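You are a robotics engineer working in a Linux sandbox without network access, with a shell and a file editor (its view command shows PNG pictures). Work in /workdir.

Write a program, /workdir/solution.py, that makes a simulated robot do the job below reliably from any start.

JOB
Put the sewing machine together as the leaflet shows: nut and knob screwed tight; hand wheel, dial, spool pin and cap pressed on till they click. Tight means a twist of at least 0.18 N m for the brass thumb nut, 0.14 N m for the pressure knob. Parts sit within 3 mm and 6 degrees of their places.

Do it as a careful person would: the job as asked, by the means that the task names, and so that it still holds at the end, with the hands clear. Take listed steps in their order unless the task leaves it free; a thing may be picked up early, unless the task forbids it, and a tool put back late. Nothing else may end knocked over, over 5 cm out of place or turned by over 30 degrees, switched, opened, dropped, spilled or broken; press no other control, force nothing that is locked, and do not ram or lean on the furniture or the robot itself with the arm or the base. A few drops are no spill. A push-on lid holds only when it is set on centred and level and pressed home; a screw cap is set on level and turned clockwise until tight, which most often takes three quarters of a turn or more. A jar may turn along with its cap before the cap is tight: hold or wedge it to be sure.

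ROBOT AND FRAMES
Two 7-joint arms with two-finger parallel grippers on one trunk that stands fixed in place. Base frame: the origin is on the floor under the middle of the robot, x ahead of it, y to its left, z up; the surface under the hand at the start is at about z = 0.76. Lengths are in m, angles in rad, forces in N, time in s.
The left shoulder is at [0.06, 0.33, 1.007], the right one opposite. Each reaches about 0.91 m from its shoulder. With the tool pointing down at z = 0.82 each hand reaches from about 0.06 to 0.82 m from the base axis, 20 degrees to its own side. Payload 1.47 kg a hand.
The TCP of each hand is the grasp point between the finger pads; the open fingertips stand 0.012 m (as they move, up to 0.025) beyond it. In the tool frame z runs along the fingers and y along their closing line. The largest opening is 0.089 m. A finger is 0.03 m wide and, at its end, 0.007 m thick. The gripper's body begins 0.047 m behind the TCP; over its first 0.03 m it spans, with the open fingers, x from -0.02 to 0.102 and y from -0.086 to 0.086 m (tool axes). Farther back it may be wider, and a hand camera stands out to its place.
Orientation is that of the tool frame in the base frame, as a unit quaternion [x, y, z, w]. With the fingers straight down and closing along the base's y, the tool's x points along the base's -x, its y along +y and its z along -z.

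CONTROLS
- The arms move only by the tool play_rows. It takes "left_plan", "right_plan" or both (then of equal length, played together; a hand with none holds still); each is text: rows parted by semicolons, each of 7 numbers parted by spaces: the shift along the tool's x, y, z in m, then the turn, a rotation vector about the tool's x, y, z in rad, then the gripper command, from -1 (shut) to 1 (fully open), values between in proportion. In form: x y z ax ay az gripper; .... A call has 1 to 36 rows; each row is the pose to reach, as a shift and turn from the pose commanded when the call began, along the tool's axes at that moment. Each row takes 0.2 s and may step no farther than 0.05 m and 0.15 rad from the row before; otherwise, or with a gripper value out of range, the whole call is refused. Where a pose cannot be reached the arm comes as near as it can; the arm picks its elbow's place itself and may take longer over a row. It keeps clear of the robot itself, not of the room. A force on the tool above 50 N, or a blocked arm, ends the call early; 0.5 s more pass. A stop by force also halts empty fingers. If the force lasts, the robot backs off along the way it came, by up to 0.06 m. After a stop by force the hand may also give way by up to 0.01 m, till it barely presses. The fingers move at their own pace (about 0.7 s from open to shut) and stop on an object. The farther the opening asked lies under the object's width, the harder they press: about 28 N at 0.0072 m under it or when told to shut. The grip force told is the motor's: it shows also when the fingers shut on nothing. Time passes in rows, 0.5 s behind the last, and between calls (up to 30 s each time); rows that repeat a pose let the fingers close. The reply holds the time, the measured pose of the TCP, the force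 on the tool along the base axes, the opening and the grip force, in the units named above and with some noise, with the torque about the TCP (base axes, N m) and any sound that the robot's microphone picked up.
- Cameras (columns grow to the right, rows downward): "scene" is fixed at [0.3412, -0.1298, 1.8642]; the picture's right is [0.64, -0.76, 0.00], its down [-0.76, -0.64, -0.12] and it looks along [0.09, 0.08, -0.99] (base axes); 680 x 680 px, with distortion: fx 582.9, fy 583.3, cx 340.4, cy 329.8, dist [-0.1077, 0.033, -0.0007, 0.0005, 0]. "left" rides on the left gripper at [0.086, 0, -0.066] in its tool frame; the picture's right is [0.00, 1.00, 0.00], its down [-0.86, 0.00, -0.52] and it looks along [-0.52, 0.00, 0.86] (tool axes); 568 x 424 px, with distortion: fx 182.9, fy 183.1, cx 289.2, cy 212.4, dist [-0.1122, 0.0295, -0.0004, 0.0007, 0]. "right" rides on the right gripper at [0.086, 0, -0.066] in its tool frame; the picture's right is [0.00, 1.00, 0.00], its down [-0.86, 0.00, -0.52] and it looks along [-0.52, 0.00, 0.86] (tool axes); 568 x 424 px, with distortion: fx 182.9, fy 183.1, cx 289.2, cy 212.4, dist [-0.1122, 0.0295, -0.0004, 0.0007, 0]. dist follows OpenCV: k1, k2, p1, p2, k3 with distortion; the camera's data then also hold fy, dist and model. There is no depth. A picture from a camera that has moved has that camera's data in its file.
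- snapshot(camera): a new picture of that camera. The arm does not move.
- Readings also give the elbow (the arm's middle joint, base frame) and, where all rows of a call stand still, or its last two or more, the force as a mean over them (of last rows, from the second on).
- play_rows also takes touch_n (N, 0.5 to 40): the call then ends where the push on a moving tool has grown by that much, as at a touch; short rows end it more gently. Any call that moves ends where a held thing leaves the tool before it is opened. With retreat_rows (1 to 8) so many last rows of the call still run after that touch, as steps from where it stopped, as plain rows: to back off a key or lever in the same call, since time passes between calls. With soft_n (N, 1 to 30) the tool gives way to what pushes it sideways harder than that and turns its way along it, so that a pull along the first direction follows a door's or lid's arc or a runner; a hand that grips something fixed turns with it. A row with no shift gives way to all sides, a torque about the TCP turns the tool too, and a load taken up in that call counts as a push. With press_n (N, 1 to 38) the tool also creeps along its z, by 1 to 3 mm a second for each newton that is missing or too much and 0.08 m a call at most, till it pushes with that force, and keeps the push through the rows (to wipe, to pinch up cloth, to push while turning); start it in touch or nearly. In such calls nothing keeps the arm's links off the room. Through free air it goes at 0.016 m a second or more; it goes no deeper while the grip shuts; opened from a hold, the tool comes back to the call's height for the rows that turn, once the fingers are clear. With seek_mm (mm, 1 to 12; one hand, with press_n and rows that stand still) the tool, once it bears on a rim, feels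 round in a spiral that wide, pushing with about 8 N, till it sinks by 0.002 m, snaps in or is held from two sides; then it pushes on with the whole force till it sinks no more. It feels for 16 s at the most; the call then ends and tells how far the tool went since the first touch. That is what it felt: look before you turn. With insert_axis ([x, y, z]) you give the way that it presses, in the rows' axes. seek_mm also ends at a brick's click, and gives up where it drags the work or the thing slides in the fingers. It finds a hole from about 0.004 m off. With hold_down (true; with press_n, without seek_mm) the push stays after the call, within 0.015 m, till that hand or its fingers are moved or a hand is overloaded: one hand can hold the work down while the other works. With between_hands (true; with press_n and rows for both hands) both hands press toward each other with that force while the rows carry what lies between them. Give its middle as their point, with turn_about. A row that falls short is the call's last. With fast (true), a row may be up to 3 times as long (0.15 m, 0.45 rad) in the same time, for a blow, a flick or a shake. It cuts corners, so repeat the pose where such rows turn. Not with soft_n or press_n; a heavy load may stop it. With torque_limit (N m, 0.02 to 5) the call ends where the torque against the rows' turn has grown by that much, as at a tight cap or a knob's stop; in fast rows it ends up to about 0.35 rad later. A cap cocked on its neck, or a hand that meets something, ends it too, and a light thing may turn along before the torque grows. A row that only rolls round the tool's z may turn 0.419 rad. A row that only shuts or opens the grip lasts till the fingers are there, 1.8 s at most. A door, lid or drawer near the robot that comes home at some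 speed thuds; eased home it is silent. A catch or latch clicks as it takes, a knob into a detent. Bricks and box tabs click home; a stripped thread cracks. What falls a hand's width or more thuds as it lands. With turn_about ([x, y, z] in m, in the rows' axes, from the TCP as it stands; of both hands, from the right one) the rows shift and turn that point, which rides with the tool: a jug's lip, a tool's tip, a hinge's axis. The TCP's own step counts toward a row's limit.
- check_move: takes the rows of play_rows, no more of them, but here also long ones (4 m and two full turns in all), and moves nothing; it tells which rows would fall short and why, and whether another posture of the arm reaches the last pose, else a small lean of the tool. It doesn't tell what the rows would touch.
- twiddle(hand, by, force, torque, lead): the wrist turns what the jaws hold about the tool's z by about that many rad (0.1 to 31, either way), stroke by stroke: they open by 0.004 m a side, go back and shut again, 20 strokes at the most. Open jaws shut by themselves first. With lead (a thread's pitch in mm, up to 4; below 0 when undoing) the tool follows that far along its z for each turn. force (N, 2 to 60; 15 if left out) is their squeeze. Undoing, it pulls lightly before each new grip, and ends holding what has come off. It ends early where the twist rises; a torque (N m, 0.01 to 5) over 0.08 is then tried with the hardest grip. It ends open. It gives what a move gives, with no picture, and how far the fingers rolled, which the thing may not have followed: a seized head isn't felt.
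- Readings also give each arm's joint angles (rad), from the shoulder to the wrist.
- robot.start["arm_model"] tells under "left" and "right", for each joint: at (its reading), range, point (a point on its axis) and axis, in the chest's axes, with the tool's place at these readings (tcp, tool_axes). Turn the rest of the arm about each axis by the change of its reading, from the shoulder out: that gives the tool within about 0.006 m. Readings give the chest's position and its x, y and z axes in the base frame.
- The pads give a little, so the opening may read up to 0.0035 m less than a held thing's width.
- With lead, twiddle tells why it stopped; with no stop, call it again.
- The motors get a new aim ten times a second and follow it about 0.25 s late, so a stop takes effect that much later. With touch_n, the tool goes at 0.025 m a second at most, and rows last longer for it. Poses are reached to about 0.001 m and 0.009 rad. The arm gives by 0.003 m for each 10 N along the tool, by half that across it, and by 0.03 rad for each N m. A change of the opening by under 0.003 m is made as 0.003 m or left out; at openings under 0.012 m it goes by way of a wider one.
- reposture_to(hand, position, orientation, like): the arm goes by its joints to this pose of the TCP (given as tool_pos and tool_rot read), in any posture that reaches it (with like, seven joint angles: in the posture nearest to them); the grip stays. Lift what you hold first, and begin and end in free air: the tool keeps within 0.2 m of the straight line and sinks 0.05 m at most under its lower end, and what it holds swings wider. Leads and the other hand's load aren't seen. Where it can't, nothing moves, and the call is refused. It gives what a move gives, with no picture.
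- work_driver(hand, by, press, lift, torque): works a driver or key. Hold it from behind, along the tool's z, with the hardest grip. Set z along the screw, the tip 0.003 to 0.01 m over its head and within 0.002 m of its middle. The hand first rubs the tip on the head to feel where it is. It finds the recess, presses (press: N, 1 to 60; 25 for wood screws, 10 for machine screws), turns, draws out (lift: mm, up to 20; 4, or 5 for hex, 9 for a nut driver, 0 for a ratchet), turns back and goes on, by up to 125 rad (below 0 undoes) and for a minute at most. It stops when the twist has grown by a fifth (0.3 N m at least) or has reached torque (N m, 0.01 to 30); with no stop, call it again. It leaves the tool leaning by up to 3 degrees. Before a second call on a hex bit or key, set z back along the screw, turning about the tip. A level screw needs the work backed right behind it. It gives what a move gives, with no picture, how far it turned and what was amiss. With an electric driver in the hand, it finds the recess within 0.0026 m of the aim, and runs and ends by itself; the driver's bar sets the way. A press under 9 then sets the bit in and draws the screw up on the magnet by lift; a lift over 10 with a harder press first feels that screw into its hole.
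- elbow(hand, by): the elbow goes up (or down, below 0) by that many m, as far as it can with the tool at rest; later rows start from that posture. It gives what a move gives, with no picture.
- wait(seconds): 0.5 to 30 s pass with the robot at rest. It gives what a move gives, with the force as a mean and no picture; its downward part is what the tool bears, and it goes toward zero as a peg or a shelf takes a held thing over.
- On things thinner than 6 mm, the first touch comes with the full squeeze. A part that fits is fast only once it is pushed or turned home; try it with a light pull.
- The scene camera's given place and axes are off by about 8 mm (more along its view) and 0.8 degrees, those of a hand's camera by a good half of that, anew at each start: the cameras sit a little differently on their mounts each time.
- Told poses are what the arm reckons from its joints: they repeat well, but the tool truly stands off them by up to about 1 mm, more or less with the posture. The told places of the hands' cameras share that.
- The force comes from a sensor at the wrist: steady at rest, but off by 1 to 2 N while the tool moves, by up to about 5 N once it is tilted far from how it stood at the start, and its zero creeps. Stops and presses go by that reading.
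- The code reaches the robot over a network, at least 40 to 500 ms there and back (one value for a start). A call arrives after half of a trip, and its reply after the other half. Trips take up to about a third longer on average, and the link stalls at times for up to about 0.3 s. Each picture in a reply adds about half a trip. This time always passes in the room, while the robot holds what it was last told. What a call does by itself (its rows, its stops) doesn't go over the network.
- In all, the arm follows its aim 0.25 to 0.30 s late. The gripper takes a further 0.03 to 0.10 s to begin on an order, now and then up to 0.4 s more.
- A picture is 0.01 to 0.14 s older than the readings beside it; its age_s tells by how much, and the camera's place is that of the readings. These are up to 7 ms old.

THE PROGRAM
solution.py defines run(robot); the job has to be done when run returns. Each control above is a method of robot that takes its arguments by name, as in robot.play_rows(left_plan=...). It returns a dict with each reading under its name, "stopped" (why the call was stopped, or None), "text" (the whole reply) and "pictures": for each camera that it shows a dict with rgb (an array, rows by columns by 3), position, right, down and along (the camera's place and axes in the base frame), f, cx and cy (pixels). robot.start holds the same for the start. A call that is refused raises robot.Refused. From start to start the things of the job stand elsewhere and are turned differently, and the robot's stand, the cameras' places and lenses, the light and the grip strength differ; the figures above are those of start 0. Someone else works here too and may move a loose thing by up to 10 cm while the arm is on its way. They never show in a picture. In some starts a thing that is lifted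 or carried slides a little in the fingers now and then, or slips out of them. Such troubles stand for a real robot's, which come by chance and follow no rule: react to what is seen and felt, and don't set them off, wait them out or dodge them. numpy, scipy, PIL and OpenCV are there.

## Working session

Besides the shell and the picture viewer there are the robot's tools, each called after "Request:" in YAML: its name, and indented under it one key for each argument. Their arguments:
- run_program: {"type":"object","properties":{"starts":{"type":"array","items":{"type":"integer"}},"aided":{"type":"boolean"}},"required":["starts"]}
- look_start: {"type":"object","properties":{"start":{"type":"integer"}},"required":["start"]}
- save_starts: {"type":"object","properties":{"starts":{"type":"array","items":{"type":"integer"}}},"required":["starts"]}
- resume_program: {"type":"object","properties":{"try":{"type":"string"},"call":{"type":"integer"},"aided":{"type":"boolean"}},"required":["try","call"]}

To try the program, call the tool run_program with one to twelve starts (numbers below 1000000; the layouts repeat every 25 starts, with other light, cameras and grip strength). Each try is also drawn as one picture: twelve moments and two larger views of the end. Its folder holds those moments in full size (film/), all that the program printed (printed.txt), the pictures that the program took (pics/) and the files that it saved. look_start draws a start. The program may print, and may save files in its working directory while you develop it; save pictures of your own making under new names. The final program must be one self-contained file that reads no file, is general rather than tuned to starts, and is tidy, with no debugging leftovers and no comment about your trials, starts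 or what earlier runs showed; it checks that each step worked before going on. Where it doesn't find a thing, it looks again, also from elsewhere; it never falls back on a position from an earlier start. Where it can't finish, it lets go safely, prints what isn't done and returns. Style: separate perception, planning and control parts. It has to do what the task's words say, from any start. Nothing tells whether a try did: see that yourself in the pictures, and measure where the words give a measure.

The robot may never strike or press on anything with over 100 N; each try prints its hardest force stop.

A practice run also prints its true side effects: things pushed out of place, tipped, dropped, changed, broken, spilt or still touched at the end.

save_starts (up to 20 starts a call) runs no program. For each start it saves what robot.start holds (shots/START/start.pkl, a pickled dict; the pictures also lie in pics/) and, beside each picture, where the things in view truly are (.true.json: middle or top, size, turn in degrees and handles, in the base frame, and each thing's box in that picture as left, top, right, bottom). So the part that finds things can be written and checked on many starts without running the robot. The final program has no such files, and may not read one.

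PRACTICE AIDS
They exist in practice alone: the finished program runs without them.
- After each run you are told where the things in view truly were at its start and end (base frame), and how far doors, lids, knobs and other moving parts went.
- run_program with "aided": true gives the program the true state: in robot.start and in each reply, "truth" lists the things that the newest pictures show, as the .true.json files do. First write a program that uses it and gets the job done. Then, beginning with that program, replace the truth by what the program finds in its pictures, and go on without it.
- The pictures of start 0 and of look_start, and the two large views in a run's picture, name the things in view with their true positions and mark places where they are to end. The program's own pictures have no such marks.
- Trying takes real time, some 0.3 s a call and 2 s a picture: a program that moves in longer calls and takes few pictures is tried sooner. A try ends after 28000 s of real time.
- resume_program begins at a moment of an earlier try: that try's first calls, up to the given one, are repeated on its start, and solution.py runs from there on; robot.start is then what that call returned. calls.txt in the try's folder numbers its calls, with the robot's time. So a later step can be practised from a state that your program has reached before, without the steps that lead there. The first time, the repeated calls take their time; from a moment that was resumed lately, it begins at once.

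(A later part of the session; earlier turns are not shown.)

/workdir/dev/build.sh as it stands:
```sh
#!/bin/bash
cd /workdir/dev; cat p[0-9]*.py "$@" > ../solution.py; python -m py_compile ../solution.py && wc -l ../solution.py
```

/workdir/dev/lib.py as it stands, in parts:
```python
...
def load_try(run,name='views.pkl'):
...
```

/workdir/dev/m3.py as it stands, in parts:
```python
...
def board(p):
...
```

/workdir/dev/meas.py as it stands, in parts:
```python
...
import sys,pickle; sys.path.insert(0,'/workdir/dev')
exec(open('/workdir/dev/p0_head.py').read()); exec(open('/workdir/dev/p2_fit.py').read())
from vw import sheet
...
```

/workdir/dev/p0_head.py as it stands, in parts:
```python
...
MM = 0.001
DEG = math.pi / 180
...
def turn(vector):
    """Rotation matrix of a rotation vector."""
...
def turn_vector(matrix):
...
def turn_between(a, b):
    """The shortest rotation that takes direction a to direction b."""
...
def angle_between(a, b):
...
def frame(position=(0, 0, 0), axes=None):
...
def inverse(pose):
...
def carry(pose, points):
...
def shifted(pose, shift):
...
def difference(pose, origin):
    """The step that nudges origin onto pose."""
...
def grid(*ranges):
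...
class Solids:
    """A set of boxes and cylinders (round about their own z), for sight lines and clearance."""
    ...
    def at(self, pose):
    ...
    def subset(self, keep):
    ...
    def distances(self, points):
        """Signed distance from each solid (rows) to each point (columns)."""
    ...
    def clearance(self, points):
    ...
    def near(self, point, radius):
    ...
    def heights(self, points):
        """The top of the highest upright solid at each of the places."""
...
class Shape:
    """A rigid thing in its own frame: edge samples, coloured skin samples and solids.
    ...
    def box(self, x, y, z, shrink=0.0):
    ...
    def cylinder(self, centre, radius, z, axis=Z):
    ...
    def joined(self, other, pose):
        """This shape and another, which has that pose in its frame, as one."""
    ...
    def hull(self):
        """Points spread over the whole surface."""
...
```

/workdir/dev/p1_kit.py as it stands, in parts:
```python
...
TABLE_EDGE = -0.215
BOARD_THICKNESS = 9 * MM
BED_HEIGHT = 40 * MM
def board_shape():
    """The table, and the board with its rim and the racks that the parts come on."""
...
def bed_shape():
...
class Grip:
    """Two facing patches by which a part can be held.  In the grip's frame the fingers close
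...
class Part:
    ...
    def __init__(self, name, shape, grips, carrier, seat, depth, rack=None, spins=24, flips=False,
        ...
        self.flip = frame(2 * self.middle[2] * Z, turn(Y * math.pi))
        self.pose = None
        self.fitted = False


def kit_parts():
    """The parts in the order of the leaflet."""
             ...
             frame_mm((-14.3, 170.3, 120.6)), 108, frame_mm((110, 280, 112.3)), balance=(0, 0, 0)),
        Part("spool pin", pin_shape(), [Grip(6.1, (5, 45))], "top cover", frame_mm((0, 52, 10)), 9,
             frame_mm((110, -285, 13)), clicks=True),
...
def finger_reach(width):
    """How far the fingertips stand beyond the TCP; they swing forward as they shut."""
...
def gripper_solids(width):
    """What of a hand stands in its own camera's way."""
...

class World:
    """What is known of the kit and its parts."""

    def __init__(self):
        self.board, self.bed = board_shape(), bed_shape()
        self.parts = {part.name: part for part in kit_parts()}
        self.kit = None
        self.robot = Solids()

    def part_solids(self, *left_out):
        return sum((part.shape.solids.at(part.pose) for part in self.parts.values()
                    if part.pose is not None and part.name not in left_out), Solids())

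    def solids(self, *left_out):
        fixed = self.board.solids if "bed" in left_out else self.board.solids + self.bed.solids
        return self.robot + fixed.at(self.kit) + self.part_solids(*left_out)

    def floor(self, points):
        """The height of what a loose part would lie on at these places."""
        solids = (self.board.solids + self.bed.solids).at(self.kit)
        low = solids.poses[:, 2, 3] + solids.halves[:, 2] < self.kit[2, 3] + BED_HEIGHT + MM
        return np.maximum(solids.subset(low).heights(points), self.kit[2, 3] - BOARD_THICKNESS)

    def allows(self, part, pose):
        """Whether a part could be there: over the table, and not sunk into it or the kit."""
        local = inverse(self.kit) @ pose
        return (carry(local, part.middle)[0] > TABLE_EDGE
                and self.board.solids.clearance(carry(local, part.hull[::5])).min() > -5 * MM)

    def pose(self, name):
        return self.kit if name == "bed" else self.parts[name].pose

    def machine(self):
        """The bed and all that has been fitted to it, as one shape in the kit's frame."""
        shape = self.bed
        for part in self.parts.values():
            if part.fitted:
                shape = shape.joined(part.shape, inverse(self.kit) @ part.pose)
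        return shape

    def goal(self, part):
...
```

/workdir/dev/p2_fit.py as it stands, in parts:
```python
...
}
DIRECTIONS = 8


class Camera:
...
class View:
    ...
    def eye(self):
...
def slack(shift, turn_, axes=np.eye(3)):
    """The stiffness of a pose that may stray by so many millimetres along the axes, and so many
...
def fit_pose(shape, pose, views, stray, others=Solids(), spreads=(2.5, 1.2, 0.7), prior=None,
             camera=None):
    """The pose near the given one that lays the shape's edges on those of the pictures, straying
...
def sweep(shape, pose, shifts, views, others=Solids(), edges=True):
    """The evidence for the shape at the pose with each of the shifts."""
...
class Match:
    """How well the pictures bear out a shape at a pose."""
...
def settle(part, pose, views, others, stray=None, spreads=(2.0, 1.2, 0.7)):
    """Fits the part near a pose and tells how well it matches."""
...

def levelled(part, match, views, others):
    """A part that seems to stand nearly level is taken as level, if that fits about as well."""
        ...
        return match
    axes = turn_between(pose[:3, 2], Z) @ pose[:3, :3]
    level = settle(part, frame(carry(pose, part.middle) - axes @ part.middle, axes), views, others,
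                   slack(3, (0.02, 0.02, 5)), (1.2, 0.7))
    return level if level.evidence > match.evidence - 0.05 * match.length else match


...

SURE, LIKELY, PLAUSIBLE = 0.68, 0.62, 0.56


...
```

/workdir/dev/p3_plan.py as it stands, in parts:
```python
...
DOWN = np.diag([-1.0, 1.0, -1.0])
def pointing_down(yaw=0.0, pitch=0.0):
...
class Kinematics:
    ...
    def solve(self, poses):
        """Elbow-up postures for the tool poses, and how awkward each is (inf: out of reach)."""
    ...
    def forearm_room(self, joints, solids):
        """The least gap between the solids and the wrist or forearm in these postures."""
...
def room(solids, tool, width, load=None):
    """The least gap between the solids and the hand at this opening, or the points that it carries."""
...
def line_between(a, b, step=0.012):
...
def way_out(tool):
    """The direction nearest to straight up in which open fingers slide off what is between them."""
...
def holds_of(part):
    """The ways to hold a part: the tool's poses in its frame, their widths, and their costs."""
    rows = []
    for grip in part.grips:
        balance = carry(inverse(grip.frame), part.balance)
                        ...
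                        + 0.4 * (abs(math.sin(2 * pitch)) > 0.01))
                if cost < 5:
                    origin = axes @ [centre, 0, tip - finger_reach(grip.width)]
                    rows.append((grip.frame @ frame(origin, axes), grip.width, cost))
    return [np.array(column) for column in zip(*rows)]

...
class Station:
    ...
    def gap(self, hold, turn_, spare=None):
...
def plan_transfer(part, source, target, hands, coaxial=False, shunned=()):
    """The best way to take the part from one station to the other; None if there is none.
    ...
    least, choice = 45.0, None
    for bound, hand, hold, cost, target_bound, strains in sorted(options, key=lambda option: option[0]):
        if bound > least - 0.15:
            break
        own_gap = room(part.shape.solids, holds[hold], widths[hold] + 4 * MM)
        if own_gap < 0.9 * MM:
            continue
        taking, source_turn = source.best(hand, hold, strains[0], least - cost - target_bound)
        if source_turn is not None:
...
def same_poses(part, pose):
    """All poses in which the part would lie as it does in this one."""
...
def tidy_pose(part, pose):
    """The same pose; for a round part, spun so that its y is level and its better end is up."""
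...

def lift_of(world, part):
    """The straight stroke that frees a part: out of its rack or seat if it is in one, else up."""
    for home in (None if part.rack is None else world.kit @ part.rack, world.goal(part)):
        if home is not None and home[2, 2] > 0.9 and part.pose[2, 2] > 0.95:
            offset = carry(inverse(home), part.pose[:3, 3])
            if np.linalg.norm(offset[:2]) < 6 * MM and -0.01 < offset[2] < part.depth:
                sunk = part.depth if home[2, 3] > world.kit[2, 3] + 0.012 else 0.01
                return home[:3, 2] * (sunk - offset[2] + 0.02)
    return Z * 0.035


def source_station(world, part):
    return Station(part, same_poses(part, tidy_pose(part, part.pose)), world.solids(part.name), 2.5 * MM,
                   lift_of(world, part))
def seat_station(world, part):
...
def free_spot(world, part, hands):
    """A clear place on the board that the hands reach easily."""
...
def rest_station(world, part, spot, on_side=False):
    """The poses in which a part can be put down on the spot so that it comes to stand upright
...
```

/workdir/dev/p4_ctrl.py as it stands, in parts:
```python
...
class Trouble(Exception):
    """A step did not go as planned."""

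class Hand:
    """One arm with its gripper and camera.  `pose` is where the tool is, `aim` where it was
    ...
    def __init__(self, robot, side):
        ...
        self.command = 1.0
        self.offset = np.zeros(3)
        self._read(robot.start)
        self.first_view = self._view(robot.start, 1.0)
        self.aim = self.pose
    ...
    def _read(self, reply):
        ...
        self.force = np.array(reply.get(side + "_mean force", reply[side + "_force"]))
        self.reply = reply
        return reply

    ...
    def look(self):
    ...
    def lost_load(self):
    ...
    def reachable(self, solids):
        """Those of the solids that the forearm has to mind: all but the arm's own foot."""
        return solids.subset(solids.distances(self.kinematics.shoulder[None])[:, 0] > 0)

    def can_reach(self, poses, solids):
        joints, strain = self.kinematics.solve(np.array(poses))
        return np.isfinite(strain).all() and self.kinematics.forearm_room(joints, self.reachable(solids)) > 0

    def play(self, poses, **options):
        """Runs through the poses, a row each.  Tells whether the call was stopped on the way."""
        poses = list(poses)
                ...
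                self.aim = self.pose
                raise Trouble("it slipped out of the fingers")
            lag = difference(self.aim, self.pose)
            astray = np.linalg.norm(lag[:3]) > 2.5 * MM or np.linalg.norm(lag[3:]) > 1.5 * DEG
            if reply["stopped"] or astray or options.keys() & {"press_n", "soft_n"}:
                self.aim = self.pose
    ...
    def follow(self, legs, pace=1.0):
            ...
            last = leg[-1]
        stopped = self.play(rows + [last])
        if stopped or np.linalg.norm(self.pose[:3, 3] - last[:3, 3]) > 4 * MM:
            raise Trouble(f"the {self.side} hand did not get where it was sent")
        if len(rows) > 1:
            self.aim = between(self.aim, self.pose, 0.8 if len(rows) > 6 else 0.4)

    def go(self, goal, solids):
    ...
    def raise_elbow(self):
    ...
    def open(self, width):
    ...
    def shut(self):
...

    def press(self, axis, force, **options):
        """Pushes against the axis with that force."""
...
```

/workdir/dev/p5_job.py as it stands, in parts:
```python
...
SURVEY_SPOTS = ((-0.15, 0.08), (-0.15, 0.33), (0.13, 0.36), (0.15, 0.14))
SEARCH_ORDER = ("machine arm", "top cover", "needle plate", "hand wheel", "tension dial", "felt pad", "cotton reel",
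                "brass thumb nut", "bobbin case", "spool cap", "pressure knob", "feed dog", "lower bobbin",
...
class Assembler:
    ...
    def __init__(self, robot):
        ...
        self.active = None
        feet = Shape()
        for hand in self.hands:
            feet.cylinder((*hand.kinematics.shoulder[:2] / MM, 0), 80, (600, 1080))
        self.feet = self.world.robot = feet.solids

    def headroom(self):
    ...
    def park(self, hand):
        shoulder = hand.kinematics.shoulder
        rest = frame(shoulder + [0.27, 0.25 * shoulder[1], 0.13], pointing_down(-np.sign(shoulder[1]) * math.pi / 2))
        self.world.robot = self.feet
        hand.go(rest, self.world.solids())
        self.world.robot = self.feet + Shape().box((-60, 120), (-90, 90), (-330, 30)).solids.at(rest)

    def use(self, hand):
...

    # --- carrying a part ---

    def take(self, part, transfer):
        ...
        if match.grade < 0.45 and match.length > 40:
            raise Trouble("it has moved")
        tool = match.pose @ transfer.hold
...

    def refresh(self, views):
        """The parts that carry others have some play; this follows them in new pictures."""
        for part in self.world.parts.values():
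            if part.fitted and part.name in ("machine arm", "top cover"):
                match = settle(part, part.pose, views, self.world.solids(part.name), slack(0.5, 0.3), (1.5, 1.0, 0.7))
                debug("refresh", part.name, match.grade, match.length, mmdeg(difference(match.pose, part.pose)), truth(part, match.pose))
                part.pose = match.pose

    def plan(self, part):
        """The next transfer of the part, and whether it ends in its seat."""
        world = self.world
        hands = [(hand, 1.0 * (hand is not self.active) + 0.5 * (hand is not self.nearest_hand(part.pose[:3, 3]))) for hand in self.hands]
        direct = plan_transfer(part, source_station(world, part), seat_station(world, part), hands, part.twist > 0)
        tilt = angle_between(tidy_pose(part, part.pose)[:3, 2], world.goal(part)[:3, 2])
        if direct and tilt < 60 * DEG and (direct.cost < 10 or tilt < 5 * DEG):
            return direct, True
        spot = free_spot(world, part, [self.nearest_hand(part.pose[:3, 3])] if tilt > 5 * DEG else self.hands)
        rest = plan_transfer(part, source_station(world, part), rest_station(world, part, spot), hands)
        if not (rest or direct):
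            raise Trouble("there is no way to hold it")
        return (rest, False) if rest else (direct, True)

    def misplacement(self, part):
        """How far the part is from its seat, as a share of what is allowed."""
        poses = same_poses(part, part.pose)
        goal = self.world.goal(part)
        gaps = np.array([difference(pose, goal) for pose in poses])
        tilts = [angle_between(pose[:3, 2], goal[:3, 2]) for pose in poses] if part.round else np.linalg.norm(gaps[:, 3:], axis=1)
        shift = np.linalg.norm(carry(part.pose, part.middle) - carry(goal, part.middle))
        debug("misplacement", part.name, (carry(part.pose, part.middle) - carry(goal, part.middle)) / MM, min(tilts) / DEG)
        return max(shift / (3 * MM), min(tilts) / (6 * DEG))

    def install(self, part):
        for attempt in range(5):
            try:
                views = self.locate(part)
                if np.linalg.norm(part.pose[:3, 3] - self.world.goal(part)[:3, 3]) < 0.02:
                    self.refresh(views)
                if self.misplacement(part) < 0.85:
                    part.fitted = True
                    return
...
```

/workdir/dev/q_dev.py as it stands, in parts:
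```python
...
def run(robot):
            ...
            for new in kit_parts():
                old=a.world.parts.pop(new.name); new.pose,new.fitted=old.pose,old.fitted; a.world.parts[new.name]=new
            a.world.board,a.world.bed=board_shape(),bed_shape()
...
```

```bash
cd /workdir/dev; cp p5_job.py /tmp/p5_old.py; python - <<'E'
import re
def sub(f,a,b,n=1):
    s=open(f).read(); assert s.count(a)>=1,(f,a); open(f,'w').write(s.replace(a,b) if n==0 else s.replace(a,b,n))
# ---- kit
sub('p1_kit.py','''        self.pose = None
        self.fitted = False
''','''        self.stands = self.hull[:, 2].min() > -MM and self.radius < 0.1
        self.pose = None
        self.fast = not (clicks or twist)
        self.fitted = False
''')
sub('p1_kit.py','[Grip(6.1, (5, 45))]','[Grip(6.1, (5, 16))]')
s=open('p1_kit.py').read(); i=s.index('class World:')
s=s[:i]+'''class World:
    """What is known of the kit and its parts."""

    def __init__(self):
        self.board, self.bed = board_shape(), bed_shape()
        self.parts = {part.name: part for part in kit_parts()}
        self.kit = None
        self.bed_shift = np.eye(4)
        self.robot = Solids()

    def pose(self, name):
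        return self.kit @ self.bed_shift if name == "bed" else self.parts[name].pose

    def goal(self, part):
        carrier = self.pose(part.carrier)
        return None if carrier is None else carrier @ part.seat

    def part_solids(self, *left_out):
        return sum((part.shape.solids.at(part.pose) for part in self.parts.values()
                    if part.pose is not None and part.name not in left_out), Solids())

    def solids(self, *left_out):
        bed = Solids() if "bed" in left_out else self.bed.solids.at(self.pose("bed"))
        return self.robot + self.board.solids.at(self.kit) + bed + self.part_solids(*left_out)

    def floor(self, points):
        """The height of what a loose part would lie on at these places."""
        solids = self.board.solids.at(self.kit) + self.bed.solids.at(self.pose("bed"))
        low = solids.poses[:, 2, 3] + solids.halves[:, 2] < self.kit[2, 3] + BED_HEIGHT + MM
        return np.maximum(solids.subset(low).heights(points), self.kit[2, 3] - BOARD_THICKNESS)

    def allows(self, part, pose):
        """Whether a part could be there: over the table, and not sunk into it or the kit."""
        local = inverse(self.kit) @ pose
        return (carry(local, part.middle)[0] > TABLE_EDGE
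                and self.board.solids.clearance(carry(local, part.hull[::5])).min() > -5 * MM)

    def carriers(self, part):
        """The names of all that the part is built on, down to the bed."""
        return ["bed"] if part.carrier == "bed" else [part.carrier] + self.carriers(self.parts[part.carrier])

    def riders(self, name):
        return [part for part in self.parts.values() if part.fitted and name in self.carriers(part)]

    def assembly(self, name):
        """The bed or a part with all that has been fitted to it, as one shape."""
        shape = self.bed if name == "bed" else self.parts[name].shape
        for part in self.riders(name):
            shape = shape.joined(part.shape, inverse(self.pose(name)) @ part.pose)
        return shape

    def move(self, name, pose):
        """Notes a new pose of the bed or a part; what is fitted to it goes along."""
        change = pose @ inverse(self.pose(name))
        for part in self.riders(name):
            part.pose = change @ part.pose
        if name == "bed":
            self.bed_shift = inverse(self.kit) @ pose
        else:
            self.parts[name].pose = pose

    def seat_offset(self, part):
        """How far the part lies beside the axis of its seat, and how far before the seat."""
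        offset = carry(inverse(self.goal(part)), part.pose[:3, 3])
        return np.linalg.norm(offset[:2]), offset[2]
'''
open('p1_kit.py','w').write(s)
# ---- perception
sub('p2_fit.py','''SURE, LIKELY, PLAUSIBLE = 0.68, 0.62, 0.56
''','''def follow_load(part, tool, grip, view, others):
    """The best match of a held part, which may have sunk or swung between the fingers."""
    pose, pads = tool @ grip, carry(tool, Z * 0.015)
    stray = slack((0.3, 0.3, 3), 1e3) + slack((1e3, 0.3, 1e3), (0.7, 4, 0.7), tool[:3, :3])
    shifts = np.outer(np.arange(-4, 13, 1.5) * MM, -way_out(tool))
    swings = [frame(pads, turn(tool[:3, 1] * angle * DEG)) @ frame(-pads) @ pose for angle in range(-18, 19, 3)]
    evidence = np.array([sweep(part.shape, swing, shifts, [view], others) for swing in swings])
    best = np.unravel_index(evidence.argmax(), evidence.shape)
    kept, slid = (settle(part, guess, [view], others, stray) for guess in (pose, shifted(swings[best[0]], shifts[best[1]])))
    return slid if slid.grade > kept.grade + 0.05 and slid.evidence > kept.evidence else kept


def follow_assembly(world, name, views, stray, others=Solids()):
    """The best match of the bed or a part, with all that is fitted to it, near its last pose."""
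    shape, pose = world.assembly(name), world.pose(name)
    match = Match(shape, fit_pose(shape, pose, views, stray, others, (2.0, 1.2, 0.7)), views, others)
    if match.grade > LIKELY:
        return match
    shifts = grid(*[np.arange(-15, 16, 1.5) * MM] * 2, [0])
    turned = [pose @ frame(axes=turn(Z * angle * DEG)) for angle in range(-6, 7)]
    evidence = np.array([sweep(shape, guess, shifts, views, others) for guess in turned])
    best = np.unravel_index(evidence.argmax(), evidence.shape)
    pose = fit_pose(shape, shifted(turned[best[0]], shifts[best[1]]), views, stray, others)
    moved = Match(shape, pose, views, others)
    return moved if moved.grade > match.grade + 0.05 else match
''')
sub('p2_fit.py','DIRECTIONS = 8\n','DIRECTIONS = 8\nSURE, LIKELY, PLAUSIBLE = 0.68, 0.62, 0.56\n')
# ---- planning
sub('p3_plan.py','widths[hold] + 4 * MM)','widths[hold] + 6 * MM)')
s=open('p3_plan.py').read(); i=s.index('def lift_of'); j=s.index('def source_station')
s=s[:i]+'''def lift_of(world, part):
    """The straight stroke that frees a part: out of its seat or rack if it is in one, else up."""
    rack = None if part.rack is None or part.rack[2, 2] < 0.9 else world.kit @ part.rack
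    for home in (world.goal(part), rack):
        if home is not None and home[:3, 2] @ part.pose[:3, 2] > 0.95:
            offset = carry(inverse(home), part.pose[:3, 3])
            if np.linalg.norm(offset[:2]) < 6 * MM and -0.01 < offset[2] < part.depth:
                sunk = part.depth if home[2, 3] > world.kit[2, 3] + 0.012 else 0.01
                return home[:3, 2] * (sunk - offset[2] + 0.02)
    return Z * 0.035


'''+s[j:]
s+='''

def elevation(pose):
    return math.asin(np.clip(pose[2, 2], -1, 1))


def plan_move(world, part, hands, shunned, in_place):
    """The next transfer of the part, and whether it ends in its seat; else the part is put down
    so that it can be taken in a better way.  hands: each hand with a surcharge on its use."""
    def plan(target, coaxial=False):
        return plan_transfer(part, source_station(world, part), target, hands, coaxial, shunned)

    goal = world.goal(part)
    direct = plan(seat_station(world, part), part.twist > 0 or in_place and goal[2, 2] > 0.9)
    tilt = abs(elevation(tidy_pose(part, part.pose)) - elevation(goal))
    if direct and (not part.stands or tilt < 5 * DEG or tilt < 60 * DEG and direct.cost < 10):
        return direct, True
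    nearest = min(hands, key=lambda pair: np.linalg.norm(pair[0].kinematics.shoulder - part.pose[:3, 3]))
    spot = free_spot(world, part, [hand for hand, _ in ([nearest] if tilt > 5 * DEG else hands)])
    rest = plan(rest_station(world, part, spot)) if part.stands else None
    if not (rest or direct) and part.radius < 0.1:
        rest = plan(rest_station(world, part, spot, on_side=True))
    return (rest, False) if rest else (direct, True)


def plan_setting_aside(world, hand):
    """A pose on its rack or on a free spot in which the hand can leave what it holds."""
    part, solids = hand.load, world.solids()
    if part.rack is None:
        poses = rest_station(world, part, free_spot(world, part, [hand])).poses
    else:
        poses = same_poses(part, world.kit @ part.rack)
    tools = poses @ inverse(hand.grip)
    cost = hand.kinematics.solve(tools)[1] + 5 * (tools[:, 2, 2] + 1) - 20 * np.abs(poses[:, 2, 2])
    cost += [5 * np.clip(1 - room(solids, tool, hand.width + 0.006) / (2 * MM), 0, 10) for tool in tools]
    return poses[cost.argmin()]
'''
open('p3_plan.py','w').write(s)
# ---- control
sub('p4_ctrl.py','''        self.offset = np.zeros(3)
''','''        self.offset = np.zeros(3)
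        self.sounds = ""
''')
sub('p4_ctrl.py','''        self.reply = reply
''','''        self.sounds += str(reply.get("heard") or "")
        self.reply = reply
''')
sub('p4_ctrl.py','''    def play(self, poses, **options):
        """Runs through the poses, a row each.  Tells whether the call was stopped on the way."""''','''    def play(self, poses, springy=False, **options):
        """Runs through the poses, a row each.  Tells whether the call was stopped on the way.
        springy: the tool bears on something, and is meant to lag behind its aim."""''')
sub('p4_ctrl.py','''if reply["stopped"] or astray or options.keys() & {"press_n", "soft_n"}:''','''if reply["stopped"] or astray and not springy or "press_n" in options:''')
sub('p4_ctrl.py','''        stopped = self.play(rows + [last])
        if stopped or''','''        stopped = self.play(rows + [last])
        if not stopped and 4 * MM < np.linalg.norm(self.pose[:3, 3] - last[:3, 3]) < 0.03:
            debug("short landing", mmdeg(difference(self.pose, last)), self.force)
            stopped = self.play(line_between(self.aim, last) + [last], touch_n=10)
        if stopped or''')
s=open('p4_ctrl.py').read(); i=s.index('    def press(self')
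s=s[:i]+'''    def seek(self, axis, width):
        """Feels round in a spiral for the way in, against the axis."""
        way = (-axis @ self.aim[:3, :3]).round(4).tolist()
        self.play([self.aim] * 12, press_n=8, insert_axis=way, seek_mm=width / MM)

    def clicked(self):
        return "snap" in self.sounds or "click" in self.sounds

    def press(self, axis, force, travel):
        """Pushes harder and harder against the axis till a click is heard, or the force or the
        travel is reached; then takes the push off.  Tells whether it clicked."""
        start, touch, unloaded = self.aim, self.pose, self.force
        for depth in np.arange(1, 30) * MM:
            push, gone = (self.force - unloaded) @ axis, (touch - self.pose)[:3, 3] @ axis
            debug("press", depth / MM - 1, push, gone / MM, mmdeg(difference(self.pose, touch)), self.force - unloaded, self.sounds)
            if self.clicked() or push > force or gone > travel or self.play([shifted(start, -axis * depth)] * 3, True):
                break
        for _ in range(4):
            push = (self.force - unloaded) @ axis
            if push > 2.5:
                self.play([shifted(self.aim, axis * (push * 0.2 * MM + 0.5 * MM))] * 3, True)
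                debug("unload", mmdeg(difference(self.pose, self.aim)), self.force - unloaded, self.sounds)
        return self.clicked()

    def twiddle(self, by, torque, pitch):
        """Turns what is between the fingers.  Tells how far they rolled, and whether the twist was reached."""
        reply = self._read(self.robot.twiddle(hand=self.side, by=by, force=15, torque=torque, lead=pitch / MM))
        self.aim = self.pose
        if "nothing" in str(reply["stopped"]):
            raise Trouble("it is no longer between the fingers")
        return reply.get("fingers rolled", 0.0), "torque asked" in str(reply["stopped"])
'''
open('p4_ctrl.py','w').write(s)
# ---- job
s=open('p5_job.py').read(); i=s.index('    # --- carrying a part ---')
s=s[:i]+'''    def refresh(self, views):
        """Follows the machine in new pictures: the bed may slide, and the arm has some play."""
        world = self.world
        for name, stray in (("bed", slack((1, 1, 0.02), (0.01, 0.01, 0.3))), ("machine arm", slack((0.4, 0.4, 0.1), 0.25))):
            if name == "bed" or world.parts[name].fitted:
                loose = world.part_solids(*[part.name for part in world.riders(name)], name)
                match = follow_assembly(world, name, views, stray, loose)
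                debug("refresh", name, match.grade, match.length, mmdeg(difference(match.pose, world.pose(name))), name != "bed" and truth(world.parts[name], match.pose))
                if match.grade > PLAUSIBLE:
                    world.move(name, match.pose)

    def misplacement(self, part):
        """How far the part is from its seat, as a share of what is allowed."""
        goal, poses = self.world.goal(part), same_poses(part, part.pose)
        tilt = min(angle_between(pose[:3, 2], goal[:3, 2]) if part.round else np.linalg.norm(difference(pose, goal)[3:])
                   for pose in poses)
        shift = np.linalg.norm(carry(part.pose, part.middle) - carry(goal, part.middle))
        debug("misplacement", part.name, (carry(part.pose, part.middle) - carry(goal, part.middle)) / MM, tilt / DEG)
        return max(shift / (3 * MM), tilt / (6 * DEG))

    def is_fitted(self, part):
        """Finds the part, and tells whether it sits in its place and is fast."""
        views = self.locate(part)
        if np.linalg.norm(self.world.seat_offset(part)) < 0.03:
            self.refresh(views)
        allowed = 1.5 if part.clicks else 0.85
        if self.misplacement(part) > allowed:
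            part.fast = not (part.clicks or part.twist)
            return False
        return part.fast

    # --- carrying a part ---

    def grasp(self, part, transfer):
        world, hand = self.world, transfer.hand
        self.use(hand)
        others = world.solids(part.name).near(part.pose[:3, 3], 0.4)
        hand.open(transfer.take_opening)
        tool = transfer.start @ transfer.hold
        hand.go(shifted(tool, way_out(tool) * 0.035), world.solids())
        match = settle(part, transfer.start, [hand.look()], others, slack((2, 2, 0.1), (0.1, 0.1, 0.1 if part.round else 1)))
        debug("hover", match.grade, match.length, mmdeg(difference(match.pose, transfer.start)), truth(part, match.pose))
        if match.grade < 0.42 and match.length > 40:
            raise Trouble("it has moved")
        tool = match.pose @ transfer.hold
        hand.move(shifted(tool, way_out(tool) * 0.025))
        if hand.feel(tool, 4.0, 3 * MM) and np.linalg.norm(hand.pose[:3, 3] - tool[:3, 3]) > 2 * MM:
            raise Trouble("the fingers met something on the way")
        hand.play([tool] * 2)
        hand.shut()
        debug("shut", hand.width / MM, transfer.width / MM, hand.force, mmdeg(difference(hand.pose, tool)), hand.reply[hand.side + "_grasp_force"])
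        if not -5 * MM < hand.width - transfer.width < 2.5 * MM:
            raise Trouble("the fingers did not close on it")
        pose = shifted(match.pose, -carry(inverse(hand.pose), tool[:3, 3])[1] * hand.pose[:3, 1])
        match = settle(part, pose, [hand.look()], others, slack((0.7, 0.7, 0.1), 1.0))
        debug("gripped", match.grade, match.length, mmdeg(difference(match.pose, pose)), truth(part, match.pose))
        pose = match.pose if match.grade > FAINT else pose
        hand.load, hand.grip, hand.held_width, part.pose = part, inverse(hand.pose) @ pose, hand.width, None

    def lift(self, hand, stroke):
        goal = shifted(hand.aim, stroke)
        if hand.feel(goal, 25.0, 5 * MM):
            self.let_go(hand, hand.width + 0.006)
            raise Trouble("it is stuck")
        self.check_load(hand)

    def check_load(self, hand):
        """Looks at how the part now sits in the fingers."""
        part, view = hand.load, hand.look()
        match = follow_load(part, hand.pose, hand.grip, view, self.world.solids().near(hand.pose[:3, 3], 0.3))
        debug("load", hand.width / MM, match.grade, match.length, mmdeg(difference(inverse(hand.pose) @ match.pose, hand.grip)), truth(part, match.pose))
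        if match.grade > FAINT:
            hand.grip = inverse(hand.pose) @ match.pose
        return view

    def let_go(self, hand, opening):
        """Opens the fingers and draws them off what they held."""
        if hand.load:
            hand.load.pose, hand.load = hand.pose @ hand.grip, None
        hand.open(opening)
        hand.move(shifted(hand.aim, way_out(hand.aim) * 0.03), 0.4)

    def put_down(self, hand, pose, opening, height=0.025):
        """Lowers the held part till it stands in that pose, and lets go."""
        hand.go(shifted(pose, Z * height) @ inverse(hand.grip), self.world.solids())
        self.check_load(hand)
        tool = pose @ inverse(hand.grip)
        hand.move(shifted(tool, Z * (height - 0.017)))
        hand.feel(shifted(tool, -Z * 0.006), 2.5, 1.5 * MM)
        self.let_go(hand, opening)

    # --- fitting a part ---

    def line_up(self, part, transfer):
        """Carries the part to just before its place.  Returns the tool's pose with the part home."""
        world, hand = self.world, transfer.hand
        axis = world.goal(part)[:3, 2]
        hand.go(shifted(transfer.end, axis * (part.depth + 0.012)) @ inverse(hand.grip), world.solids())
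        view = self.check_load(hand)
        base = "machine arm" if "machine arm" in world.carriers(part) else "bed"
        match = follow_assembly(world, base, [view], slack((0.7, 0.7, 0.1), 0.01), part.shape.solids.at(hand.pose @ hand.grip))
        debug("machine", base, match.grade, match.length, mmdeg(difference(match.pose, world.pose(base))))
        seen = match.pose @ inverse(world.pose(base)) if match.grade > FAINT else np.eye(4)
        home = seen @ transfer.end @ inverse(hand.grip)
        hand.move(shifted(home, axis * (part.depth + 0.004)), 0.3)
        return home

    def slide_home(self, part, hand, home, axis):
        """Feels the part onto its seat, or as far as its thread or catch.  Tells whether it got there."""
        def left():
            return (hand.pose - home)[:3, 3] @ axis

        short = part.thread + 1.5 * MM if part.twist else (4.5 * MM if part.clicks else 1.5 * MM)
        widths = [4 * MM, 6 * MM]
        while True:
            before = left()
            touched = hand.feel(shifted(hand.aim, -axis * (max(before, 0) + 4 * MM)), 4.0, 2 * MM)
            debug("felt", touched, left() / MM, mmdeg(difference(hand.pose, home)), hand.force)
            if left() < short:
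                return True
            if before - left() < MM:
                if not widths:
                    return left() < min(short + 2.5 * MM, part.depth / 2)
                hand.seek(axis, widths.pop(0))
                debug("seek", left() / MM, mmdeg(difference(hand.pose, home)), hand.force, hand.reply["stopped"])

    def screw_tight(self, part, hand, home):
        """Turns the part down its thread till the twist rises, and stays up on a second try."""
        hand.load, part.pose = None, hand.pose @ hand.grip
        start, axis, turned = hand.pose, home[:3, 2], 0.0
        way = np.clip((home - start)[:3, 3] @ axis + MM, 0, part.thread)
        for _ in range(9):
            rolled, tight = hand.twiddle(9, 1.5 * part.twist, part.pitch)
            turned += rolled
            debug("twiddle", turned, mmdeg(difference(hand.pose, start)), hand.reply["stopped"], hand.sounds)
            if tight and rolled < 1:
                part.pose = self.world.goal(part)
                return True
            sunk = min(turned / (2 * math.pi) * part.pitch, way)
            axes = turn_between(hand.pose[:3, 2], start[:3, 2]) @ hand.pose[:3, :3]
            hand.move(frame(start[:3, 3] + sunk * start[:3, 2], axes), 0.3)
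            hand.raise_elbow()
        return False

    def seat(self, part, transfer, in_place):
        """Brings the held part home, makes it fast and lets go."""
        hand, goal = transfer.hand, self.world.goal(part)
        axis = goal[:3, 2]
        for _ in range(2):
            if in_place:
                home = shifted(hand.pose, -axis * carry(inverse(goal), (hand.pose @ hand.grip)[:3, 3])[2])
            else:
                home = self.line_up(part, transfer)
            hand.sounds = ""
            if self.slide_home(part, hand, home, axis):
                break
            in_place = False
            hand.move(shifted(home, axis * (part.depth + 0.012)), 0.3)
        else:
            raise Trouble("it would not go in")
        debug("seated", (lambda m: (m.grade, m.length, mmdeg(difference(m.pose, transfer.end)), truth(part, m.pose)))(settle(part, hand.pose @ hand.grip, [hand.look()], self.world.solids(), slack(1, 4))))
        if part.twist:
            part.fast = self.screw_tight(part, hand, home)
        elif part.clicks:
            part.fast = hand.press(axis, 30, max((hand.pose - home)[:3, 3] @ axis, 0) + 7 * MM)
        self.let_go(hand, transfer.leave_opening)
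        if part.clicks and part.fast:
            part.pose = goal

    def plan(self, part, shunned, in_place):
        nearest = self.nearest_hand(part.pose[:3, 3])
        hands = [(hand, 1.0 * (hand is not self.active) + 0.5 * (hand is not nearest)) for hand in self.hands]
        transfer, final = plan_move(self.world, part, hands, shunned, in_place)
        if transfer is None and angle_between(part.pose[:3, 2], Z) < 25 * DEG:
            part.pose = upright(part, part.pose)
            transfer, final = plan_move(self.world, part, hands, shunned, in_place)
        if transfer is None:
            raise Trouble("there is no way to hold it")
        return transfer, final

    def install(self, part):
        """Works on a part till it is seen to be fitted."""
        shunned, in_place, last = [], False, Trouble("it does not stay in its place")
        for _ in range(ATTEMPTS):
            transfer = None
            try:
                if self.is_fitted(part):
                    part.fitted = True
                    return
                beside, before = self.world.seat_offset(part)
                in_place = not (in_place or part.fast) and beside < 3 * MM and before < part.depth + MM
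                transfer, final = self.plan(part, shunned, in_place)
                debug("plan", transfer.hand.side, final, in_place, transfer.cost, transfer.hold[:3, 3] / MM, turn_vector(transfer.hold[:3, :3] @ DOWN) / DEG)
                self.grasp(part, transfer)
                if not (in_place and final):
                    self.lift(transfer.hand, transfer.lift)
                if final:
                    self.seat(part, transfer, in_place)
                else:
                    self.put_down(transfer.hand, transfer.end, transfer.leave_opening)
            except Trouble as trouble:
                debug("TROUBLE", part.name, trouble)
                last = trouble
                if transfer and not isinstance(trouble, Mishap):
                    shunned.append((transfer.end if transfer.hand.load else transfer.start) @ transfer.hold)
                self.recover()
        raise last

    def recover(self):
        """Gets the working hand empty and clear after a mishap."""
        hand = self.active
        if hand.load and not hand.lost_load():
            part = hand.load
            deep = part.rack is not None and part.rack[2, 3] > 0.012
            try:
                self.put_down(hand, plan_setting_aside(self.world, hand), hand.width + 0.008, 0.025 + deep * part.depth)
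                return
            except Trouble:
                if hand.load and not hand.lost_load():
                    hand.feel(shifted(hand.aim, -Z * 0.3), 3.0, 5 * MM)
        if hand.load:
            part, pose = hand.load, hand.pose @ hand.grip
            drop = carry(pose, part.hull)[:, 2].min() - self.world.floor(pose[None, :3, 3])[0]
            hand.load, part.pose = None, shifted(pose, -Z * drop)
        if hand.command < 0.9:
            hand.open(hand.width + 0.008)
        hand.play(line_between(hand.aim, shifted(hand.aim, way_out(hand.aim) * 0.03)))

    def prepare(self):
        self.find_bed()
        views = []
        for hand in self.hands[::-1]:
            views += self.calibrate(hand, not views) + self.survey(hand)
        self.take_stock(views)
'''
s=s.replace('''SEARCH_ORDER =''','''ATTEMPTS = 8
SEARCH_ORDER =''')
s=s.replace('raise Trouble("it has moved")','raise Mishap("it has moved")')
open('p5_job.py','w').write(s)
sub('p4_ctrl.py','''class Hand:''','''class Mishap(Trouble):
    """A trouble that came by chance, so that the same step may well work next time."""


class Hand:''')
sub('p4_ctrl.py','raise Trouble("it slipped','raise Mishap("it slipped')
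sub('p2_fit.py','SURE, LIKELY, PLAUSIBLE = 0.68, 0.62, 0.56','SURE, LIKELY, PLAUSIBLE, FAINT = 0.68, 0.62, 0.56, 0.46')
sub('p2_fit.py','''def levelled(part, match, views, others):''','''def upright(part, pose):
    """The pose after the part is set level about its middle."""
    axes = turn_between(pose[:3, 2], Z) @ pose[:3, :3]
    return frame(carry(pose, part.middle) - axes @ part.middle, axes)


def levelled(part, match, views, others):''')
sub('p2_fit.py','''    axes = turn_between(pose[:3, 2], Z) @ pose[:3, :3]
    level = settle(part, frame(carry(pose, part.middle) - axes @ part.middle, axes), views, others,
                   slack(3, (0.02, 0.02, 5)), (1.2, 0.7))''','''    level = settle(part, upright(part, pose), views, others, slack(3, (0.02, 0.02, 5)), (1.2, 0.7))''')
sub('q_dev.py','new.pose,new.fitted=old.pose,old.fitted;','new.pose,new.fitted,new.fast=old.pose,old.fitted,old.fast;')
sub('lib.py','new.pose,new.fitted=old.pose,old.fitted;','new.pose,new.fitted,new.fast=old.pose,old.fitted,getattr(old,"fast",True);')
E
./build.sh q_dev.py; cat > /tmp/t20.py <<'E'
exec(open('/workdir/dev/lib.py').read())
a,V=load_try('018'); w=a.world; w.bed_shift=np.eye(4)
for h in a.hands: h.load=None; h.width=.089
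for n in ['spool pin','tension dial','hand wheel','winder bobbin','felt pad','cotton reel','spool cap']:
    p=w.parts[n]; t=time.process_time()
    if n in('spool pin','tension dial'): p.pose=w.kit@p.rack; p.fitted=False
    tr,fin=plan_move(w,p,[(h,0) for h in a.hands],[],False)
    print(n,fin,tr and (tr.hand.side,round(tr.cost,2),tr.hold[:3,3]/MM,turn_vector(tr.hold[:3,:3]@DOWN)/DEG,tr.take_opening,tr.leave_opening),round(time.process_time()-t,1))
    p.pose=w.goal(p); p.fitted=True
E
OMP_NUM_THREADS=1 python /tmp/t20.py
```

```text
2339 ../solution.py
spool pin True ('left', np.float64(14.88), array([16.7 ,  0.  , 30.26]), array([ 0., 60.,  0.]), np.float64(0.011099999999999999), np.float64(0.0161)) 237.4
tension dial True ('right', np.float64(1.04), array([18.87,  0.  , 16.4 ]), array([ 0., 90.,  0.]), np.float64(0.041800000000000004), np.float64(0.0378)) 1.6
hand wheel True ('right', np.float64(5.56), array([18.07,  0.  ,  8.05]), array([  0. , 112.5,   0. ]), np.float64(0.08600000000000001), np.float64(0.082)) 120.9
winder bobbin True ('right', np.float64(2.73), array([ 6.43,  0.  , 30.04]), array([ 0., 15.,  0.]), np.float64(0.0342), np.float64(0.030199999999999998)) 1.9
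felt pad True ('left', np.float64(2.16), array([-0.01,  0.  , 23.87]), array([0., 0., 0.]), np.float64(0.041800000000000004), np.float64(0.0378)) 9.6
cotton reel True ('left', np.float64(1.53), array([ 3.05,  0.  , 37.81]), array([ 0. , 22.5,  0. ]), np.float64(0.0388), np.float64(0.034800000000000005)) 167.5
spool cap True ('right', np.float64(1.59), array([-0.01,  0.  , 27.61]), array([0., 0., 0.]), np.float64(0.032100000000000004), np.float64(0.034100000000000005)) 1.2
```

```bash
cd /workdir/dev; cat > /tmp/t21.py <<'E'
exec(open('/workdir/dev/lib.py').read())
import cProfile,pstats
a,V=load_try('018'); w=a.world; w.bed_shift=np.eye(4)
for h in a.hands: h.load=None; h.width=.089
print(a.active.side, w.robot.poses[:,:3,3], w.robot.halves)
p=w.parts['spool pin']; p.pose=w.kit@p.rack; p.fitted=False
holds,widths,costs=holds_of(p)
for i in np.argsort(costs)[:8]: print(holds[i][:3,3]/MM,turn_vector(holds[i][:3,:3]@DOWN)/DEG,costs[i],room(p.shape.solids,holds[i],widths[i]+6*MM)/MM)
s=source_station(w,p); t=seat_station(w,p)
i=np.argmin(costs)
print([round(s.gap(i,k)/MM,1) for k in range(0,24,2)]); print([round(t.gap(i,k)/MM,1) for k in range(0,24,2)])
for h in a.hands:
    print(h.side,[int(h.can_reach([s.tools[i,k]],s.solids)) for k in range(0,24,2)],[int(h.can_reach([t.tools[i,k]],t.solids)) for k in range(0,24,2)])
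E
OMP_NUM_THREADS=1 timeout 300 python /tmp/t21.py
```

```text
left [[ 0.06  0.33  0.84]
 [ 0.06 -0.33  0.84]
 [ 0.33 -0.44  1.29]] [[0.08 0.08 0.24]
 [0.08 0.08 0.24]
 [0.09 0.09 0.18]]
[ 0.    0.   10.79] [0. 0. 0.] 0.17993122417041532 -1.2022515486588763
[-0.    0.   10.21] [  -0. -180.   -0.] 0.17993122417041532 -0.5978665178794638
[-0.    0.    4.21] [  -0. -180.   -0.] 0.18495469716331547 -1.735514814932284
[ 0.    0.   16.79] [0. 0. 0.] 0.18495469716331547 -0.43119985119312654
[-5.21  0.   12.  ] [ 0. 90.  0.] 0.19333677856904546 -1.5000239997470373
[ 5.21  0.   12.  ] [ -0. -90.  -0.] 0.19333677856904546 -1.5000239997470373
[ 0.79  0.   12.  ] [ 0. 90.  0.] 0.19583677856904547 -1.5000239997470373
[-0.79  0.   12.  ] [ -0. -90.  -0.] 0.19583677856904547 -1.5000239997470373
[np.float64(-29.2), np.float64(-29.2), np.float64(-29.2), np.float64(-29.2), np.float64(-29.2), np.float64(-29.2), np.float64(-29.2), np.float64(-29.2), np.float64(-29.2), np.float64(-29.2), np.float64(-29.2), np.float64(-29.2)]
[np.float64(-23.8), np.float64(-22.4), np.float64(-22.0), np.float64(-22.9), np.float64(-22.0), np.float64(-22.0), np.float64(-24.2), np.float64(-22.5), np.float64(-22.0), np.float64(-24.0), np.float64(-22.0), np.float64(-22.5)]
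left [0, 0, 0, 0, 0, 0, 0, 0, 0, 0, 0, 0] [0, 0, 0, 0, 0, 0, 0, 0, 0, 0, 0, 0]
right [0, 0, 0, 0, 0, 0, 0, 0, 0, 0, 0, 0] [0, 0, 0, 0, 0, 0, 0, 0, 0, 0, 0, 0]
```

```bash
cd /workdir/dev; python - <<'E'
def sub(f,a,b,n=1):
    s=open(f).read(); assert s.count(a)>=1,(f,a); open(f,'w').write(s.replace(a,b) if n==0 else s.replace(a,b,n))
sub('p4_ctrl.py','''        self.aim = self.pose

    @property''','''        self.aim = self.pose
        shoulder = self.kinematics.shoulder
        self.rest = frame(shoulder + [0.27, 0.25 * shoulder[1], 0.13], pointing_down(-np.sign(shoulder[1]) * math.pi / 2))
        self.berth = Shape().box((-60, 120), (-90, 90), (-330, 30)).solids.at(self.rest)
        self.foot = Shape().cylinder((*shoulder[:2] / MM, 0), 80, (600, 1080)).solids
        self.neighbour = Solids()

    @property''')
sub('p4_ctrl.py','''        """Those of the solids that the forearm has to mind: all but the arm's own foot."""
        return solids.subset(solids.distances(self.kinematics.shoulder[None])[:, 0] > 0)
''','''        """Those of the solids that the forearm has to mind: all but the arm's own foot and berth."""
        own = np.array([self.kinematics.shoulder, self.berth.poses[0, :3, 3]])
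        return solids.subset(solids.distances(own).min(1) > 0)
''')
sub('p4_ctrl.py','''        return np.isfinite(strain).all() and self.kinematics.forearm_room(joints, self.reachable(solids)) > 0''','''        return np.isfinite(strain).all() and self.kinematics.forearm_room(joints, self.reachable(solids) + self.neighbour) > 0''')
sub('p5_job.py','''        feet = Shape()
        for hand in self.hands:
            feet.cylinder((*hand.kinematics.shoulder[:2] / MM, 0), 80, (600, 1080))
        self.feet = self.world.robot = feet.solids
''','''        self.feet = self.world.robot = self.hands[0].foot + self.hands[1].foot
        for hand, other in zip(self.hands, self.hands[::-1]):
            hand.neighbour = other.berth
''')
sub('p5_job.py','''        shoulder = hand.kinematics.shoulder
        rest = frame(shoulder + [0.27, 0.25 * shoulder[1], 0.13], pointing_down(-np.sign(shoulder[1]) * math.pi / 2))
        self.world.robot = self.feet
        hand.go(rest, self.world.solids())
        self.world.robot = self.feet + Shape().box((-60, 120), (-90, 90), (-330, 30)).solids.at(rest)
''','''        self.world.robot = self.feet
        hand.go(hand.rest, self.world.solids())
        self.world.robot = self.feet + hand.berth
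''')
sub('p3_plan.py','''                if cost < 5:
                    origin = axes @ [centre, 0, tip - finger_reach(grip.width)]
                    rows.append((grip.frame @ frame(origin, axes), grip.width, cost))
''','''                hold = grip.frame @ frame(axes @ [centre, 0, tip - finger_reach(grip.width)], axes)
                if cost < 5 and gripper_solids(round(grip.width / MM) + 6).clearance(carry(inverse(hold), hull)).min() > 0:
                    rows.append((hold, grip.width, cost))
''')
sub('p3_plan.py','''    rows = []
    for grip in part.grips:''','''    rows, hull = [], part.hull[::1 + len(part.hull) // 400]
    for grip in part.grips:''')
sub('p3_plan.py','''    for bound, hand, hold, cost, target_bound, strains in sorted(options, key=lambda option: option[0]):
        if bound > least - 0.15:
            break
        own_gap = room(part.shape.solids, holds[hold], widths[hold] + 6 * MM)
        if own_gap < 0.9 * MM:
            continue
''','''    for bound, hand, hold, cost, target_bound, strains in sorted(options, key=lambda option: option[0]):
        if bound > least - 0.15 or len(source.exact) + len(target.exact) > (1500 if choice else 6000):
            break
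''')
E
sed -i 's/^for h in a.hands: h.load=None; h.width=.089/a.hands=Assembler(type("R",(),{"start":pickle.load(open("\/workdir\/shots\/4\/start.pkl","rb"))})).hands/' /tmp/t20.py; OMP_NUM_THREADS=1 timeout 500 python /tmp/t20.py
```

```text
spool pin True ('right', np.float64(0.43), array([ 0.  ,  0.  , 29.79]), array([0., 0., 0.]), np.float64(0.0201), np.float64(0.0161)) 2.1
tension dial True ('right', np.float64(1.04), array([18.87,  0.  , 16.4 ]), array([ 0., 90.,  0.]), np.float64(0.041800000000000004), np.float64(0.0378)) 1.4
hand wheel True ('right', np.float64(0.38), array([ 8.96,  0.  , 10.55]), array([ 0., 90.,  0.]), np.float64(0.08600000000000001), np.float64(0.082)) 1.8
winder bobbin True ('right', np.float64(2.73), array([ 6.43,  0.  , 30.04]), array([ 0., 15.,  0.]), np.float64(0.0342), np.float64(0.030199999999999998)) 1.7
felt pad True ('right', np.float64(1.74), array([-0.01,  0.  , 23.87]), array([0., 0., 0.]), np.float64(0.041800000000000004), np.float64(0.0378)) 1.6
cotton reel True ('right', np.float64(0.09), array([ 0.  ,  0.  , 32.99]), array([0., 0., 0.]), np.float64(0.0388), np.float64(0.034800000000000005)) 4.1
spool cap True ('right', np.float64(1.59), array([-0.01,  0.  , 27.61]), array([0., 0., 0.]), np.float64(0.032100000000000004), np.float64(0.034100000000000005)) 2.2
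```

```bash
cd /workdir/dev; echo '{"until":null,"state":null}' > cfg.json; ./build.sh q_dev.py; (while true; do free -m | sed -n 2p; sleep 60; done > /tmp/mem.log 2>&1 &)
```

```text
2339 ../solution.py
```

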